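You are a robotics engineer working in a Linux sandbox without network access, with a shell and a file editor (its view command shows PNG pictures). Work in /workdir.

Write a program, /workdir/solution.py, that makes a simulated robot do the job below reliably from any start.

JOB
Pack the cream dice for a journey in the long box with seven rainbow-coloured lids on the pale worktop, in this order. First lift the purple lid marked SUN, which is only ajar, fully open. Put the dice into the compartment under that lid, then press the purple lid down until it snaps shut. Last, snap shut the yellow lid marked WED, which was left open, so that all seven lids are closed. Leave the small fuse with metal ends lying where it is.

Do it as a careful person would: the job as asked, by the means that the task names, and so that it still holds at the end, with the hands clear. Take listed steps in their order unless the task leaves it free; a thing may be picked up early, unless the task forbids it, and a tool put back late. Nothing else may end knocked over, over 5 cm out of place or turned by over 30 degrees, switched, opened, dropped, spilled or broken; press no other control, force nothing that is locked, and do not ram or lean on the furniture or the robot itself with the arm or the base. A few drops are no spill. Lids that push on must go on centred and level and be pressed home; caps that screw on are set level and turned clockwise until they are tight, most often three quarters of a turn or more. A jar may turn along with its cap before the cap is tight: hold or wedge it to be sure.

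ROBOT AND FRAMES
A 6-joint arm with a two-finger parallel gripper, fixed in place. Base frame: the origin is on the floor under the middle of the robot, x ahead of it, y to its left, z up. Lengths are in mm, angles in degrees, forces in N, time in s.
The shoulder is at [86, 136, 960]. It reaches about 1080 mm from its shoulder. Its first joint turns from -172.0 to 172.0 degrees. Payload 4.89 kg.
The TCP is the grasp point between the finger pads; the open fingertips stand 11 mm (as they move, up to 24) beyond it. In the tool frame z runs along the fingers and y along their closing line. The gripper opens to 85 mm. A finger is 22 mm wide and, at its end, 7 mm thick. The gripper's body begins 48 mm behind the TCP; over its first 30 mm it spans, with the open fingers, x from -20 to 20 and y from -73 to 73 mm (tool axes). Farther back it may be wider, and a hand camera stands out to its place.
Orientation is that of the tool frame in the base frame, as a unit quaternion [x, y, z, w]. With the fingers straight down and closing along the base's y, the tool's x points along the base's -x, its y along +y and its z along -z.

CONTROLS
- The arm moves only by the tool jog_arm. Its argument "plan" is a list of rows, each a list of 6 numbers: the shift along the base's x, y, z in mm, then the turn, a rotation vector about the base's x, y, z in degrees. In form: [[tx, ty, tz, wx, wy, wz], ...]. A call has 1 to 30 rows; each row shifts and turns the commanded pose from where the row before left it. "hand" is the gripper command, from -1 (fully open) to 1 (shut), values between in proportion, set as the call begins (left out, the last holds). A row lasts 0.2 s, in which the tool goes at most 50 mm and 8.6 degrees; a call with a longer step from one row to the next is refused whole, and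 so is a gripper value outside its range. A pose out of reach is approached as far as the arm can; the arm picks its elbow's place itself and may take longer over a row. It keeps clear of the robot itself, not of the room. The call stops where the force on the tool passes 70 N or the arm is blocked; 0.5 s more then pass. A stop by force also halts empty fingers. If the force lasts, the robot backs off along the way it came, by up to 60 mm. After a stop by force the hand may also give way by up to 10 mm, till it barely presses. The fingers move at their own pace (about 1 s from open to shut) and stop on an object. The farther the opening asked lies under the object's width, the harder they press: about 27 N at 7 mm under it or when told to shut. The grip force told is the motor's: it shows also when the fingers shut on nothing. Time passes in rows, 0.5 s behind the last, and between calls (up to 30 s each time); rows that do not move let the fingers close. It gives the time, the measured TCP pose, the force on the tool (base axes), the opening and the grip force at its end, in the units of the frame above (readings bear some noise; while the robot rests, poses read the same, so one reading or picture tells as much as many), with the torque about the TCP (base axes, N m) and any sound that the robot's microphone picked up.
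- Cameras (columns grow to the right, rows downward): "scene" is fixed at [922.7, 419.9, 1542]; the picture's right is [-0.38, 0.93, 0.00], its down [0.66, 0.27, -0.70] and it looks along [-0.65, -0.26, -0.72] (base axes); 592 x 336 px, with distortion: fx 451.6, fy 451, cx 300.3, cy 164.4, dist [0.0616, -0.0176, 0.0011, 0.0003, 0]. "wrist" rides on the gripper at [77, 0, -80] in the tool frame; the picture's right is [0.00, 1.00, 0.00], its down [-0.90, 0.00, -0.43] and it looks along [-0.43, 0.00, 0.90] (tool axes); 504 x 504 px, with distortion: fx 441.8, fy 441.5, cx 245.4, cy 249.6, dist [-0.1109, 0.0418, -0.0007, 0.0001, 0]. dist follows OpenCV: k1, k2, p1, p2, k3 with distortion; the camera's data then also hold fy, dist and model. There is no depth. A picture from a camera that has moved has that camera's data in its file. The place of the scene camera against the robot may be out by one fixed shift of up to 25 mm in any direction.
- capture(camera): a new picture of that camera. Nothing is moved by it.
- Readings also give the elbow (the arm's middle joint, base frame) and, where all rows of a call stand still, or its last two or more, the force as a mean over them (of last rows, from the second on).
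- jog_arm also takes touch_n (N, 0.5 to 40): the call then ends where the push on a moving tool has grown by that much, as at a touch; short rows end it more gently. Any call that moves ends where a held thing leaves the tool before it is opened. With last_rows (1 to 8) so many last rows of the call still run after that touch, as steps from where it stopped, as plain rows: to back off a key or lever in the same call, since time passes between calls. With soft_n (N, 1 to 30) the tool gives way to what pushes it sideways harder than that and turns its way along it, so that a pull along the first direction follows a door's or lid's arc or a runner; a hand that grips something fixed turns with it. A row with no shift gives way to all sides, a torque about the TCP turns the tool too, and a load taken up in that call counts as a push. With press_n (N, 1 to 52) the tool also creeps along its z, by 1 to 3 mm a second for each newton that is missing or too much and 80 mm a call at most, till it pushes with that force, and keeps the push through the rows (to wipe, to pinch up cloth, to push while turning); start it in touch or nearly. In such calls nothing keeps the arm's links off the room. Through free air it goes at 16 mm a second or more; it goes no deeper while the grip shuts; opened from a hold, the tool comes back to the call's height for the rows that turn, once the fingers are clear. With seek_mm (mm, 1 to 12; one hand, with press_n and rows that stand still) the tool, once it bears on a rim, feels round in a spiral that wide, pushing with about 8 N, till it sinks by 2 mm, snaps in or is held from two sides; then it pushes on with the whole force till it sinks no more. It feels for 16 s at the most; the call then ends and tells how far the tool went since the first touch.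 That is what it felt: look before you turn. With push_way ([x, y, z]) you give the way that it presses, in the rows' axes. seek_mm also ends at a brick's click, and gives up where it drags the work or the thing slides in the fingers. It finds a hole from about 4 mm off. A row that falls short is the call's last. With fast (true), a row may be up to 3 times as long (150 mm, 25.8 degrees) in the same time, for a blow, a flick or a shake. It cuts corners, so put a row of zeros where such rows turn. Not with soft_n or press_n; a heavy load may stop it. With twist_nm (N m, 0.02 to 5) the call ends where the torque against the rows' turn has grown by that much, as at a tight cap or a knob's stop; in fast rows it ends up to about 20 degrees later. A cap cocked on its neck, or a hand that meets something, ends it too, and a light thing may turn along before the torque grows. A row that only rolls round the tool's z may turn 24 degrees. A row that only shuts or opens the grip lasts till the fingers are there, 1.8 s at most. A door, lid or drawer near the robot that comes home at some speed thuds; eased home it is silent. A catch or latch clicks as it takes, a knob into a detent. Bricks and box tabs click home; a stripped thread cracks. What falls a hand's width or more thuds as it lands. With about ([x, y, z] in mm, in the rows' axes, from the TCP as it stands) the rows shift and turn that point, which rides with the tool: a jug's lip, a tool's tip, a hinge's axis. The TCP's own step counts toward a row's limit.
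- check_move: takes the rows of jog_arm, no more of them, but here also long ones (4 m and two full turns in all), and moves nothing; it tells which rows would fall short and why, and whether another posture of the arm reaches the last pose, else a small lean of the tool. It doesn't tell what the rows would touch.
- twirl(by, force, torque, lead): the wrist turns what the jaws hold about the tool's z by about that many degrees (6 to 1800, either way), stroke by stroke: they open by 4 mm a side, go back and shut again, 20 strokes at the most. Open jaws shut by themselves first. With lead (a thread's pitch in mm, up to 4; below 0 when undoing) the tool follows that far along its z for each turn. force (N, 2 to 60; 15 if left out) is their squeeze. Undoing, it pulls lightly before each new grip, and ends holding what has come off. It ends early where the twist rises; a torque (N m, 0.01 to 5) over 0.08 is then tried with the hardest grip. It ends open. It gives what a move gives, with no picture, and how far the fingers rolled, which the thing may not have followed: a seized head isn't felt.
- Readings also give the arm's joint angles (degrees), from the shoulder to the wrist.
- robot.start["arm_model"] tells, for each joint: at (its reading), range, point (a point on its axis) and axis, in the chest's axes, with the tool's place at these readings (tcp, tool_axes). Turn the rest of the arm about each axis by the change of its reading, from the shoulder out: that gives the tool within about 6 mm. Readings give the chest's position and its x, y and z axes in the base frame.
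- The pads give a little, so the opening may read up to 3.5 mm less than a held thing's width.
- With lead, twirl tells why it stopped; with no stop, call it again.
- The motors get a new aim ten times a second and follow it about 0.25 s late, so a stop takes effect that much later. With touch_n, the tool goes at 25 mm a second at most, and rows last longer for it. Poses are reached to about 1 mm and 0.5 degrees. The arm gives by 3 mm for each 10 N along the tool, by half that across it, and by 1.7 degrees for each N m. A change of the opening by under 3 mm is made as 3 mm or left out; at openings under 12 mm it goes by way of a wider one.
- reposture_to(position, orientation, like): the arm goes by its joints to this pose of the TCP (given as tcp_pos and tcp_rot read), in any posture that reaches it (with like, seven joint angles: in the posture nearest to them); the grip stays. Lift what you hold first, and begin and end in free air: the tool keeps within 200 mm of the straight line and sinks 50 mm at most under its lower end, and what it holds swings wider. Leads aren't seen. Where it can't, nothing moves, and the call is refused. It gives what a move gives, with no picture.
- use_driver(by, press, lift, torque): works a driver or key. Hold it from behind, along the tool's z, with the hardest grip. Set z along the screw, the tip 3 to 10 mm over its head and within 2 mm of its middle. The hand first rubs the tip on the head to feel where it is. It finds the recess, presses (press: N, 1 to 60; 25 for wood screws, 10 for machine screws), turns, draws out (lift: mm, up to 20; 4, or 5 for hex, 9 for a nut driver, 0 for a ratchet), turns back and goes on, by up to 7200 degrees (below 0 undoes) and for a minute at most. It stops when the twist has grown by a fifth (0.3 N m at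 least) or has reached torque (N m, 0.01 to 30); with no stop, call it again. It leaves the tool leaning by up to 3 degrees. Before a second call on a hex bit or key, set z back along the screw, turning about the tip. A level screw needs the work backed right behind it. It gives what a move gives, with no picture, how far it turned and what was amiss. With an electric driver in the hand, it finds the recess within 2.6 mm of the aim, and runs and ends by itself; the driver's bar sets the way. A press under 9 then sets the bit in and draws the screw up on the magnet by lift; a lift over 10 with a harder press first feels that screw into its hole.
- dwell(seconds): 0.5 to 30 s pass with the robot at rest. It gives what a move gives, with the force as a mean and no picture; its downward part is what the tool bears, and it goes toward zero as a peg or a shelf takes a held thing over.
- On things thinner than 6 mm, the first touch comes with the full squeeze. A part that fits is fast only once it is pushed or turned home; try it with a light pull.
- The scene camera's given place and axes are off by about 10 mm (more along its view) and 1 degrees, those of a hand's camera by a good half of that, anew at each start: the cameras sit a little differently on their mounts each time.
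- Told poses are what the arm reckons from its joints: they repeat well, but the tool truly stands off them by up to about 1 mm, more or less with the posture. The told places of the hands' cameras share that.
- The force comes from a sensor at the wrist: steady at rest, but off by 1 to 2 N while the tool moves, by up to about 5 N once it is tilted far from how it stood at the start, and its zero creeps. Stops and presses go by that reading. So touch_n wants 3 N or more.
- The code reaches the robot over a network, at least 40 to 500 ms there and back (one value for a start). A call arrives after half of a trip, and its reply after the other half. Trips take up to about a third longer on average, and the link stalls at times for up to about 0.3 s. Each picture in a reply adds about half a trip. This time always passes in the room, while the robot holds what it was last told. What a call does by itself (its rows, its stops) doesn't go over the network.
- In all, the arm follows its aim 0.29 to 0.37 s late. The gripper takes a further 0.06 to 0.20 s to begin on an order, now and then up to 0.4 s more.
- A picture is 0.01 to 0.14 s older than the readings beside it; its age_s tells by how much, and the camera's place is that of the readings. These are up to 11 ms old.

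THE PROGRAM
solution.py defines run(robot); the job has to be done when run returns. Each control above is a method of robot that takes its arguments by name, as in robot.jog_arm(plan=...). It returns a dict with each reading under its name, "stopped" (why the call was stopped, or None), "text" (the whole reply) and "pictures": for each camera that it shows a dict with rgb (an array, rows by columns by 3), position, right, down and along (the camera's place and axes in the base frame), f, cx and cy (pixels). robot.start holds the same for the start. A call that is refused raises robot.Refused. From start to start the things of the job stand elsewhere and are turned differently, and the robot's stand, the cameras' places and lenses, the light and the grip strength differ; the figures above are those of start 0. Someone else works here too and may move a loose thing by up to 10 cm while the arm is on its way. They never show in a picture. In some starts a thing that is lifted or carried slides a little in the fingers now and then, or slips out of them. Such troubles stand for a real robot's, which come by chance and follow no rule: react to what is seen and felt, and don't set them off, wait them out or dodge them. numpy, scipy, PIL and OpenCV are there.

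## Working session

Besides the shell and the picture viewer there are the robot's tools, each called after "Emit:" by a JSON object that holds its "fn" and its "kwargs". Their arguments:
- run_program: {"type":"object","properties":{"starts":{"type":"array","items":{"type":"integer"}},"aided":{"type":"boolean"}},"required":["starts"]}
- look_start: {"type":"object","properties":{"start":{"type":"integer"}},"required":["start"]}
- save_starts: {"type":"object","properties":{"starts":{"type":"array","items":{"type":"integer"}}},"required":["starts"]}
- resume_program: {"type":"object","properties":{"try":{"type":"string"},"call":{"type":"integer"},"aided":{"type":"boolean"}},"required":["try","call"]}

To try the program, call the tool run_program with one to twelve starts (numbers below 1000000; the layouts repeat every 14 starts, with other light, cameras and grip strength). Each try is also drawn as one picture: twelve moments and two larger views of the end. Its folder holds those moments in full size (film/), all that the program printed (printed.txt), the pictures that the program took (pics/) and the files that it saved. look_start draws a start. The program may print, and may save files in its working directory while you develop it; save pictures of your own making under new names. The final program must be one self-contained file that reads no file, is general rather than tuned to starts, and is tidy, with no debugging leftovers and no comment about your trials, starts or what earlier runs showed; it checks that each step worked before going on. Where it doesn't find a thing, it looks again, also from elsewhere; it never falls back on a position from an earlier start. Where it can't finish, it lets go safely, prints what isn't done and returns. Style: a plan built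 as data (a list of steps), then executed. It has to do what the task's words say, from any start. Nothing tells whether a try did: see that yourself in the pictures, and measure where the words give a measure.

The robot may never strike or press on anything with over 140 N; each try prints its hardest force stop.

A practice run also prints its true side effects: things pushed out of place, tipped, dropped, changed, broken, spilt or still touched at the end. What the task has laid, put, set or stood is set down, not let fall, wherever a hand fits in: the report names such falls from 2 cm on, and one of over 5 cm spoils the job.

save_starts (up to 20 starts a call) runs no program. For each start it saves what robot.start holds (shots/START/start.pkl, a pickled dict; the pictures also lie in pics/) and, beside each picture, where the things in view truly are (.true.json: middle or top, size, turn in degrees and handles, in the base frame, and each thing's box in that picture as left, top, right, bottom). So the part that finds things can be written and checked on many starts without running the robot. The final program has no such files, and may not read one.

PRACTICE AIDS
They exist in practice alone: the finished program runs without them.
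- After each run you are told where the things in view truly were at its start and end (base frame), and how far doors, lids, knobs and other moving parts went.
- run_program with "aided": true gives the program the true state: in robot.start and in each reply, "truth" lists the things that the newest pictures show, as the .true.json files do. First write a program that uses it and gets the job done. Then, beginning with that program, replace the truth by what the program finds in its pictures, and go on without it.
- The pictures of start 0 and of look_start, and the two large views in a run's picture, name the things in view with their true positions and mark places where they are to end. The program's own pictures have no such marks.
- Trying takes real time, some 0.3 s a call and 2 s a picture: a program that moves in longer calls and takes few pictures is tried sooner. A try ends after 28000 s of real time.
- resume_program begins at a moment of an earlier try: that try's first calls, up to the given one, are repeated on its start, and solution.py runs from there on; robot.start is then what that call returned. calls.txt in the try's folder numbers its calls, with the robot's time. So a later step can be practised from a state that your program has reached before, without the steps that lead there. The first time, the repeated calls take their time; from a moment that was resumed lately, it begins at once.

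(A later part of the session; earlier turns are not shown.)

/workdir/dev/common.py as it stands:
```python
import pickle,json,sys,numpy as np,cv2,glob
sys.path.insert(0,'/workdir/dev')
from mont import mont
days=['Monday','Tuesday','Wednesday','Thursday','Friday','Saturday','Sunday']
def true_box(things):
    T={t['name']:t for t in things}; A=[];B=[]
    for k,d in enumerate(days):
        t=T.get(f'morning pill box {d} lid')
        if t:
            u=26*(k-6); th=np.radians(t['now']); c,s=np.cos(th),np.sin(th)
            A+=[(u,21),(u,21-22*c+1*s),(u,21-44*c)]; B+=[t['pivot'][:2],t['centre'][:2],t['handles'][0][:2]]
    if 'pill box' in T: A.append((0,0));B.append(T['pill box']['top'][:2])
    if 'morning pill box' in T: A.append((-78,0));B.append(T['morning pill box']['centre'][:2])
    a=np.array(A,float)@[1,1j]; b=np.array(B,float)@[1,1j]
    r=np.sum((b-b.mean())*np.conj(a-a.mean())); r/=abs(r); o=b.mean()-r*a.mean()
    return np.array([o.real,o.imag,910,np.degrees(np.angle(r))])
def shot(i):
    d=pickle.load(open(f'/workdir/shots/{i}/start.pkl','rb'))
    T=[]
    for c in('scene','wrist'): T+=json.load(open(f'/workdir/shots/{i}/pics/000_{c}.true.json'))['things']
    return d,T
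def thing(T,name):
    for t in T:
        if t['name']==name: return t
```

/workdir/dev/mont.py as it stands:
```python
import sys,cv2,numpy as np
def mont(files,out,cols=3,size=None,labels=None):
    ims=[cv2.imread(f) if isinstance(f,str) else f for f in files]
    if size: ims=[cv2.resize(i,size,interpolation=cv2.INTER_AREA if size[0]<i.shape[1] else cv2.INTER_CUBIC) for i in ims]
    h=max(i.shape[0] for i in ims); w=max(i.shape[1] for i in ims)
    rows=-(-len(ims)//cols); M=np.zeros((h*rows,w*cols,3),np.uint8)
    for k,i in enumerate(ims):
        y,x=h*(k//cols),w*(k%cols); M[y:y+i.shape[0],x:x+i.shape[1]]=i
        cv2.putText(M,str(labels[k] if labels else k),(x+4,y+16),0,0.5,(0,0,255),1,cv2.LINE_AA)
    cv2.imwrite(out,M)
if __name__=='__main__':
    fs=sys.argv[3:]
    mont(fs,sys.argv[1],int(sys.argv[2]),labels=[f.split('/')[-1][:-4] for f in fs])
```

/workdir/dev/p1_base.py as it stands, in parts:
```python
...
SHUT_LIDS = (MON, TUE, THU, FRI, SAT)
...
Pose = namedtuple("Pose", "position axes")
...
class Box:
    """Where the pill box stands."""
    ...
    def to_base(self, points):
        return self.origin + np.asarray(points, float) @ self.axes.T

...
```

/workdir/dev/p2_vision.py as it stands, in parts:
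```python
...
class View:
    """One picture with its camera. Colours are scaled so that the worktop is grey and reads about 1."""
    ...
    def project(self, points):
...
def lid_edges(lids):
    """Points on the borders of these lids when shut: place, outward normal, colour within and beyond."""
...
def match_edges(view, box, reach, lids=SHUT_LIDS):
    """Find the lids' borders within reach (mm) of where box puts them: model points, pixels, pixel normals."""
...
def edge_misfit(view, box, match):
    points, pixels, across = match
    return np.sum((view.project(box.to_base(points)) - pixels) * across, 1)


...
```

View /workdir/runs/009_start11/film.png

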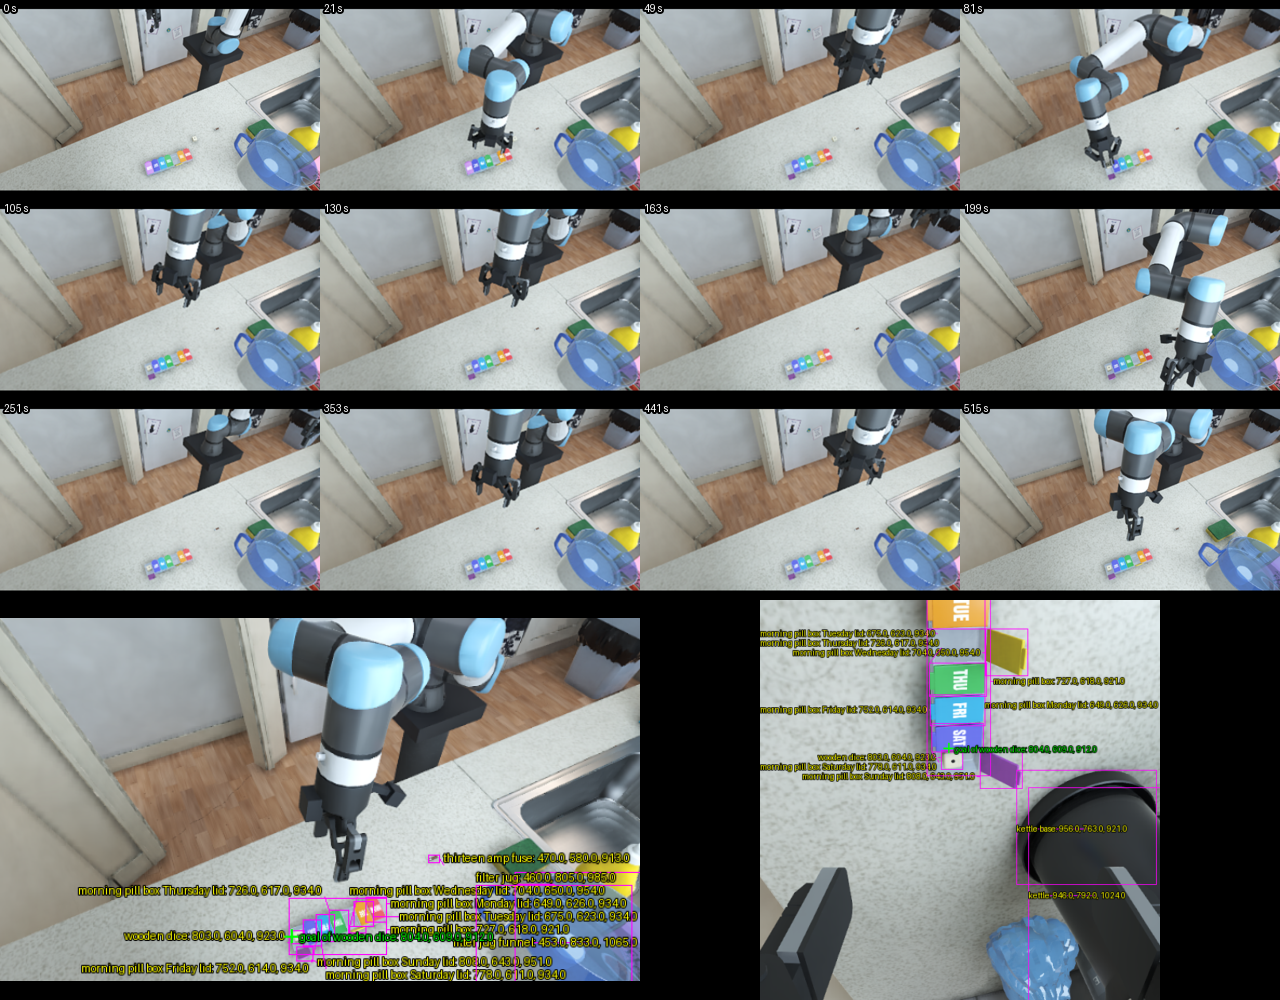

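```bash
cd /workdir && cat > dev/tr.sh <<'E'
#!/bin/bash
sed -e 's/array//g; s/np.float64//g; s/roll,spare//; s/stopped in row \([0-9]*\): the force.*/STOP\1/; s/  */ /g; s/\[ /[/g; s/\.0\([],]\)/\1/g' runs/$1/trace.txt | grep -v 'find_box' | cut -c1-220 | sed -n "${2:-1},${3:-200}p"
E
chmod +x dev/tr.sh; dev/tr.sh 009_start11 1 62; echo; dev/tr.sh 009_start8 9 42
```

```text
 pic 0 t=5.8 [593.6 555. 1211.8] [0.2 29.6] lean 8 boxerr None dice ([585, 579, 919], ([-212.9, -56.2, 9. ]), None) [35, 110]
 pic 1 t=11.1 [725.3 602.1 1024.8] [-50.1 27.2] lean 12 boxerr [-1.6 5.1 -3.6 -0.2] dice ([585, 579, 919], ([-212.9, -56.2, 9. ]), None) [35, 110]
 pic 2 t=16.1 [715.9 609.3 1025.6] [50.5 28.1] lean 12 boxerr [-6. 2.1 -4.5 -0.2] dice ([585, 579, 919], ([-212.9, -56.2, 9. ]), None) [35, 110]
 pic 3 t=19.2 [710.3 594.5 1017.8] [0.1 94.6] lean 24 boxerr [3.6 4.4 -2.7 -0.3] dice ([585, 579, 919], ([-212.9, -56.2, 9. ]), None) [35, 110]
 pic 4 t=21.4 [722. 604.6 1025.9] [-20.4 27.9] lean 12 boxerr [-1.8 5.8 -2.4 -0.2] dice ([585, 579, 919], ([-212.9, -56.2, 9. ]), None) [35, 110]
 calibrate (([-6.5, -2.1, -2.9, -0. , 0.2, 0.2]), ([802.9, 605.4, 908. , 352. ]), (0.46))
 lid_angle ('SUN', 35.0)
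 lid_angle ('WED', 109.0)
Done: find the box and its lids.
 pic 5 t=25.1 [782.9 550.2 1004.3] [-56.5 78.9] lean 26 boxerr [-0.4 -1.1 -2. -0.4] dice ([585, 579, 919], ([-212.9, -56.2, 9. ]), None) [35, 110]
 move 9 touch 4 True [793.3 567.6 963.8] err [-0.6 -0.3 -0.2] F [0.5, -0.6, 1.1] w 0.0 []
 pic 6 t=28.9 [793.3 567.6 963.8] [-56. 72.4] lean 27 boxerr [-0.2 -0.4 -2. -0.2] dice ([585, 579, 919], ([-212.9, -56.2, 9. ]), None) [35, 110]
 move 22 touch 15 True [801.7 630.5 979.5] err [0.2 -0.2 0.4] F [0, -0.7, 1.1] w 0.0 []
 pic 7 t=39.5 [748. 590.6 1024. ] [-39.7 35. ] lean 16 boxerr [-1.1 -2.5 -2. -0.3] dice ([585, 579, 919], ([-214.1, -55.3, 9. ]), None) [125, 110]
 pic 8 t=43.4 [745.7 599. 1024.6] [40.1 31.7] lean 16 boxerr [-0.3 -0.8 -2. -0.4] dice ([585, 579, 919], ([-214.1, -55.3, 9. ]), None) [125, 110]
 lid_angle ('SUN', 123.0)
Done: lift the SUN lid fully open.
 find_dice [(([585.1, 576.7, 917. ]), 0.49), (([585.1, 576.8, 917. ]), 0.49), (([584.8, 576.4, 917. ]), 0.49)]
 pic 9 t=48.7 [510.3 520.6 1198.3] [0.1 68.4] lean 0 boxerr [-0.3 -0.6 -2. -0.4] dice ([585, 579, 919], ([-214.1, -55.3, 9. ]), None) [125, 110]
 find_dice [(([584.7, 578.4, 917. ]), 1.01), (([584.8, 578.5, 917. ]), 1.0), (([981.3, 665.2, 917. ]), 0.36)]
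 pic 10 t=52.8 [524.4 455.2 1157.9] [-50.7 187.6] lean 14 boxerr [-0.3 -0.6 -2. -0.4] dice ([585, 579, 919], ([-214.1, -55.3, 9. ]), None) [125, 110]
 fit_dice [584.6 578.3 917. ] 77 1.02
 choose_hold [270. 0. -30.]
 pic 11 t=56.7 [583. 569.7 1017.4] [-42.2 208.8] lean 30 boxerr [-0.3 -0.6 -2. -0.4] dice ([585, 579, 919], ([-214.1, -55.3, 9. ]), None) [125, 110]
 fit_dice [584.5 577.7 917. ] 80 1.03
 move 10 touch 4 True [583.2 569.8 965.2] err [0.1 0.3 0.2] F [-0.8, -0.9, 1] w 31.6 []
 pic 12 t=60.0 [583.2 569.8 965.2] [-45.5 221.3] lean 30 boxerr [-0.3 -0.6 -2. -0.4] dice ([585, 579, 919], ([-214.1, -55.3, 9. ]), None) [125, 110]
 fit_dice [584.5 578.3 917. ] 79 0.97
 move 5 touch 4 True [582.6 570.1 943.3] err [-0.4 0. 0.3] F [-0.4, -1, 1] w 31.6 []
 pic 13 t=62.0 [582.6 570.1 943.3] [-44.7 229.2] lean 30 boxerr [-0.3 -0.6 -2. -0.4] dice ([585, 579, 919], ([-214.1, -55.3, 9. ]), None) [125, 110]
 fit_dice [584.9 578.3 917. ] 83 0.87
 choose_hold [270. 0. -30.1]
 pic 14 t=70.3 [802.2 597.3 984.3] [-54.6 26.3] lean 30 boxerr [-0.3 -0.6 -2. -0.4] dice ([803, 606, 960], ([-0.7, -3.1, 50. ]), ([4.7, 0.2, 25.4])) [125, 110]
 fit_held_dice (([5.8, 0. , 27.1]), ([5.8, 0. , 26.7]), 0.79)
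 move 4 touch 4 True [802. 597.1 972.8] err [0.5 -0.4 0.8] F [-0.7, -1.2, 1.4] w 18.0 []
 pic 15 t=71.9 [802. 597.1 972.8] [-54.7 29.9] lean 30 boxerr [-1.1 -0.3 -2. -0.5] dice ([803, 606, 949], ([-0.7, -3.1, 39. ]), ([4.1, 0.2, 25.1])) [125, 110]
 fit_box None
Trouble: the box isn't where it was.
 pic 16 t=76.1 [753.2 591.9 1025.4] [-40.6 30.5] lean 16 boxerr [-1.1 -0.3 -2. -0.5] dice ([758, 591, 1000], ([-43.6, -23.2, 90. ]), ([4.9, -0.3, 25.4])) [125, 110]
 choose_hold [270. 0. -30.1]
 pic 17 t=83.0 [802.7 595.1 985.2] [-55. 26.7] lean 30 boxerr [-0.3 -1. -2. -0.4] dice ([804, 604, 961], ([0.5, -4.9, 51. ]), ([4.3, -0.2, 25.4])) [125, 110]
 fit_held_dice (([3.3, 0. , 30.4]), ([5.8, 0. , 26.7]), 0.83)
 move 3 touch 4 True [801.8 593.4 974.1] err [0.5 0.1 0.2] F [-0.4, -1.3, 1] w 18.0 []
 pic 18 t=84.4 [801.8 593.4 974.1] [-55.1 31.2] lean 30 boxerr [-0.8 -0.5 -2. -0.3] dice ([803, 603, 950], ([-0.3, -6.1, 40. ]), ([3.7, -0. , 25.7])) [125, 110]
 fit_held_dice (([3.7, 0. , 30.4]), ([3.3, 0. , 30.4]), 0.82)
 move 1 touch 4 True [800.7 594. 971. ] err [-0.3 0. -0.9] F [0.2, -1.5, 0.9] w 18.0 []
 move 6 touch 3 True [801.3 593.5 961.3] err [0.3 -0.5 0.1] F [-1, -1, 1.6] w 18.0 []
 pic 19 t=94.7 [752.9 592.2 1024.5] [-40.4 32.3] lean 16 boxerr [-1.2 0.1 -2. 0.4] dice ([803, 604, 923], ([-0.5, -5.1, 13. ]), None) [125, 110]
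 pic 20 t=98.8 [750.5 598.5 1024.1] [40.2 28.4] lean 16 boxerr [-0.5 -1.1 -2. -0.4] dice ([803, 604, 923], ([-0.5, -5.1, 13. ]), None) [125, 110]
 fit_dice [803.2 603.8 921. ] 88 0.32
 pic 21 t=102.9 [673.4 531.6 1163.5] [0.2 42. ] lean 12 boxerr [-0.3 -0.5 -2. -0.4] dice ([803, 604, 923], ([-0.5, -5.1, 13. ]), None) [125, 110]
 find_dice [(([683.8, 654. , 940.5]), 0.34), (([789.8, 595.9, 940.5]), 0.29), (([788.9, 595.6, 940.5]), 0.27)]
 find_dice [(([585.1, 576.7, 917. ]), 0.49), (([585.1, 576.8, 917. ]), 0.49), (([584.8, 576.4, 917. ]), 0.49)]
 pic 22 t=106.7 [509.5 519.2 1198.1] [-0.2 68.4] lean 0 boxerr [-0.3 -0.5 -2. -0.4] dice ([803, 604, 923], ([-0.5, -5.1, 13. ]), None) [125, 110]
 find_dice [(([739.8, 984.5, 917. ]), 0.57), (([974.7, 671.4, 917. ]), 0.31), (([652.2, 591. , 917. ]), 0.26)]
 pic 23 t=112.3 [648.2 787.3 1086.3] [-48. 30.2] lean 38 boxerr [-0.3 -0.5 -2. -0.4] dice ([803, 604, 923], ([-0.5, -5.1, 13. ]), None) [125, 110]
 fit_dice [735.7 980.7 917. ] 21 0.4
 pic 24 t=117.4 [510.5 519.9 1197.1] [-0.6 69.5] lean 0 boxerr [-0.3 -0.5 -2. -0.4] dice ([803, 604, 923], ([-0.5, -5.1, 13. ]), None) [125, 110]
 find_dice [(([750. , 974.4, 917. ]), 0.73), (([984., 665., 917.]), 0.4), (([651.1, 590.8, 917. ]), 0.25)]
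 pic 25 t=122.8 [655.4 777.4 1086.2] [-48. 34.] lean 38 boxerr [-0.3 -0.5 -2. -0.4] dice ([803, 604, 923], ([-0.5, -5.1, 13. ]), None) [125, 110]
 fit_dice [749.5 973.9 917. ] 55 0.48
 find_dice [(([779.2, 620.4, 940.5]), 1.07), (([779.2, 620.2, 940.5]), 1.06), (([675.3, 655.4, 917. ]), 0.42)]

Done: find the box and its lids.
 pic 5 t=23.4 [662.3 555. 1014.2] [-2.5 22.6] lean 6 boxerr [0.1 -1.4 -0.7 -0.5] dice ([367, 490, 919], ([122.8, 234.8, 9. ]), None) [35, 110]
 move 9 touch 4 True [656.9 551.7 969.8] err [-0.4 -0.2 0.3] F [-1.1, -0.1, 0.6] w 0.0 []
 pic 6 t=27.5 [656.9 551.7 969.8] [-2.5 44. ] lean 6 boxerr [0.4 -0.6 -0.7 -0.4] dice ([367, 490, 919], ([122.8, 234.8, 9. ]), None) [35, 110]
 move 22 touch 15 True [604.6 513.7 984.6] err [0. 0.2 -0. ] F [-0.2, -0.3, 0.8] w 0.0 []
 pic 7 t=39.2 [644.4 500. 1030.4] [-40.2 88.7] lean 0 boxerr [0.1 -2.2 -0.7 -1. ] dice ([367, 490, 919], ([124.5, 232. , 9. ]), None) [125, 110]
 pic 8 t=43.2 [638.6 506.9 1030.4] [40.3 88.7] lean 0 boxerr [0.2 -0.8 -0.7 -0.3] dice ([367, 490, 919], ([124.5, 232. , 9. ]), None) [125, 110]
 lid_angle ('SUN', 124.0)
Done: lift the SUN lid fully open.
 find_dice [(([363.4, 488.2, 918.3]), 0.84), (([363.5, 488.2, 918.3]), 0.84), (([942.9, 89.1, 918.3]), 0.41)]
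 pic 9 t=48.9 [295.5 420.2 1198.8] [-0.3 214.7] lean 0 boxerr [0. -1. -0.7 -0.5] dice ([367, 490, 919], ([124.8, 231.8, 9. ]), None) [125, 110]
 find_dice [(([368. , 490.8, 918.3]), 0.85), (([367.7, 490.6, 918.3]), 0.84), (([515.8, 569.2, 918.3]), 0.24)]
 pic 10 t=53.4 [324. 360.7 1158.2] [-54. 327.7] lean 14 boxerr [0.1 -0.9 -0.7 -0.5] dice ([367, 490, 919], ([124.6, 232. , 9. ]), None) [125, 110]
 fit_dice [367.6 490.8 918.3] 81 0.78
 choose_hold [90. 0. 0.]
 pic 11 t=57.5 [368. 490.2 1018.5] [-36.3 264.7] lean 0 boxerr [0.1 -0.9 -0.7 -0.5] dice ([367, 490, 919], ([124.5, 232. , 9. ]), None) [125, 110]
 fit_dice [367.6 490.5 918.3] 78 0.98
 move 10 touch 4 True [367.5 490.5 965.6] err [-0.1 0. 0.1] F [-1.6, -0.4, -0.3] w 31.6 []
 pic 12 t=60.9 [367.5 490.5 965.6] [-33.7 291.1] lean 0 boxerr [0.1 -0.9 -0.7 -0.5] dice ([303, 433, 919], ([117.4, 317.4, 9. ]), None) [125, 110]
 fit_dice [367.6 494.4 918.3] 60 0.07
Trouble: the dice isn't where it was.
 pic 13 t=65.4 [641. 502.7 1030.3] [-40.2 88.5] lean 0 boxerr [0.1 -0.9 -0.7 -0.5] dice ([303, 433, 919], ([117.4, 317.4, 9. ]), None) [125, 110]
 pic 14 t=69.3 [635.3 511.4 1030.7] [40.5 88.1] lean 0 boxerr [0.4 -0.9 -0.7 -0.3] dice ([303, 433, 919], ([117.4, 317.4, 9. ]), None) [125, 110]
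 fit_dice [610.3 548.7 929.7] 37 0.11
 pic 15 t=74.7 [299.5 422.7 1198.9] [0.1 213.8] lean 0 boxerr [0.3 -0.8 -0.7 -0.5] dice ([303, 433, 919], ([117.8, 317.2, 9. ]), None) [125, 110]
 find_dice [(([303.1, 434.3, 918.3]), 1.15), (([302.9, 434.3, 918.3]), 1.15), (([516.2, 569.2, 918.3]), 0.22)]
 move 10 touch None False [274.2 345.6 1198.3] err [13.9 42.2 -0.6] F [-1.5, 1.1, -0.2] w 84.7 ["out of reach, approached as far as the arm can: row 7 (row 7: the arm would meet the robot's body; short by 17.0 mm and 6.0
Trouble: a move ended early (out of reach).
 pic 16 t=82.9 [640.9 502.3 1031. ] [-40.3 90.4] lean 0 boxerr [0.3 -0.8 -0.7 -0.5] dice ([303, 433, 919], ([117.4, 317.4, 9. ]), None) [125, 110]
 pic 17 t=86.9 [635.1 511.8 1031. ] [40.2 89. ] lean 0 boxerr [0.2 -0.9 -0.7 -0.3] dice ([303, 433, 919], ([117.4, 317.4, 9. ]), None) [125, 110]
 fit_dice [613.1 550.9 932.7] 35 0.13
 pic 18 t=92.4 [299.2 423. 1199.2] [0.1 212.7] lean 0 boxerr [0.2 -0.8 -0.7 -0.5] dice ([303, 433, 919], ([117.8, 317.2, 9. ]), None) [125, 110]
 find_dice [(([303.7, 434.7, 918.3]), 1.02), (([296.5, 421.9, 918.3]), 0.42), (([334. , 620.7, 918.3]), 0.2)]
 move 10 touch None False [273.9 346.1 1198.8] err [13.1 42.3 -0.4] F [-1.4, 0.6, -1] w 84.7 ["out of reach, approached as far as the arm can: row 7 (row 7: the arm would meet the robot's body; short by 17.0 mm and 6.0 d
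```

```bash
cd /workdir && cat >> dev/common.py <<'E'
def load():
    return ''.join(open(f'/workdir/dev/{p}.py').read() for p in ['p1_base','p2_vision','p3_dice','p4_arm','p5_job'])
def logof(run): return pickle.load(open(f'/workdir/runs/{run}/log.pkl','rb'))
def bgr(l): return l['pic']['rgb'][...,::-1].copy()
E
cat > dev/t6.py <<'E'
from common import *
exec(load())
np.set_printoptions(precision=1,suppress=True,linewidth=150)
L=logof('009_start11'); ims=[]
for k in (15,19,20,24,25,12):
    l=L[k]; v=View(l['pic'],Pose(*l['pose']),l['w'],l['mount'],l['cast']); b=Box(*l['box']); im=bgr(l)
    im[v.unhidden==0]=im[v.unhidden==0]//2+(0,0,40)
    if k==15:
        P,pix,ac=match_edges(v,b,1.0); print(len(P),np.abs(edge_misfit(v,b,(P,pix,ac))))
        for q in pix: cv2.circle(im,tuple(np.round(q).astype(int)),1,(0,0,0),-1)
        for g in v.project(b.to_base(lid_edges(SHUT_LIDS)[0])): cv2.circle(im,tuple(np.round(g).astype(int)),2,(0,0,255),1)
    if k in(24,25): cv2.circle(im,tuple(np.round(v.project(np.array([750,974,917.]))).astype(int)),18,(0,0,255),1)
    ims.append(im)
mont(ims,'m.png',3,None,(15,19,20,24,25,12))
E
python3 dev/t6.py; grep -m1 "robot's body" runs/009_start8/trace.txt; grep -h "out of reach" runs/009_start11/trace.txt | head -3 | cut -c1-400
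```

```text
44 [1.6 1.7 1.9 1.8 1.7 0.4 0.7 1.  1.5 1.6 1.4 1.8 1.5 1.5 1.7 1.2 0.4 0.4 0.4 0.4 0.3 3.8 2.2 0.2 1.1 1.4 1.8 2.1 1.8 1.  1.4 1.6 0.6 0.9 0.2 0.1 0.2
 4.7 2.9 2.9 2.8 2.5 2.1 2.1]
   move 10 touch None False [ 274.2  345.6 1198.3] err [13.9 42.2 -0.6] F [-1.5, 1.1, -0.2] w 84.7 ["out of reach, approached as far as the arm can: row 7 (row 7: the arm would meet the robot's body; short by 17.0 mm and 6.0 degrees)"]
   move 6 touch None False [  65.4  394.1 1194. ] err [ 0.7 14.   0.3] F [0.8, 0.5, 0.2] w 84.7 ["out of reach, approached as far as the arm can: row 6 (row 6: the arm would meet the robot's body; short by 12.0 mm and 1.0 degrees)"]
Trouble: a move ended early (out of reach).
   move 10 touch None False [  77.7  392.4 1193.9] err [13.  12.3  0.2] F [-0.1, -0.5, 0.5] w 84.7 ["out of reach, approached as far as the arm can: row 9 (row 9: the arm would meet the robot's body; short by 10.0 mm and 1.0 degrees)"]
```

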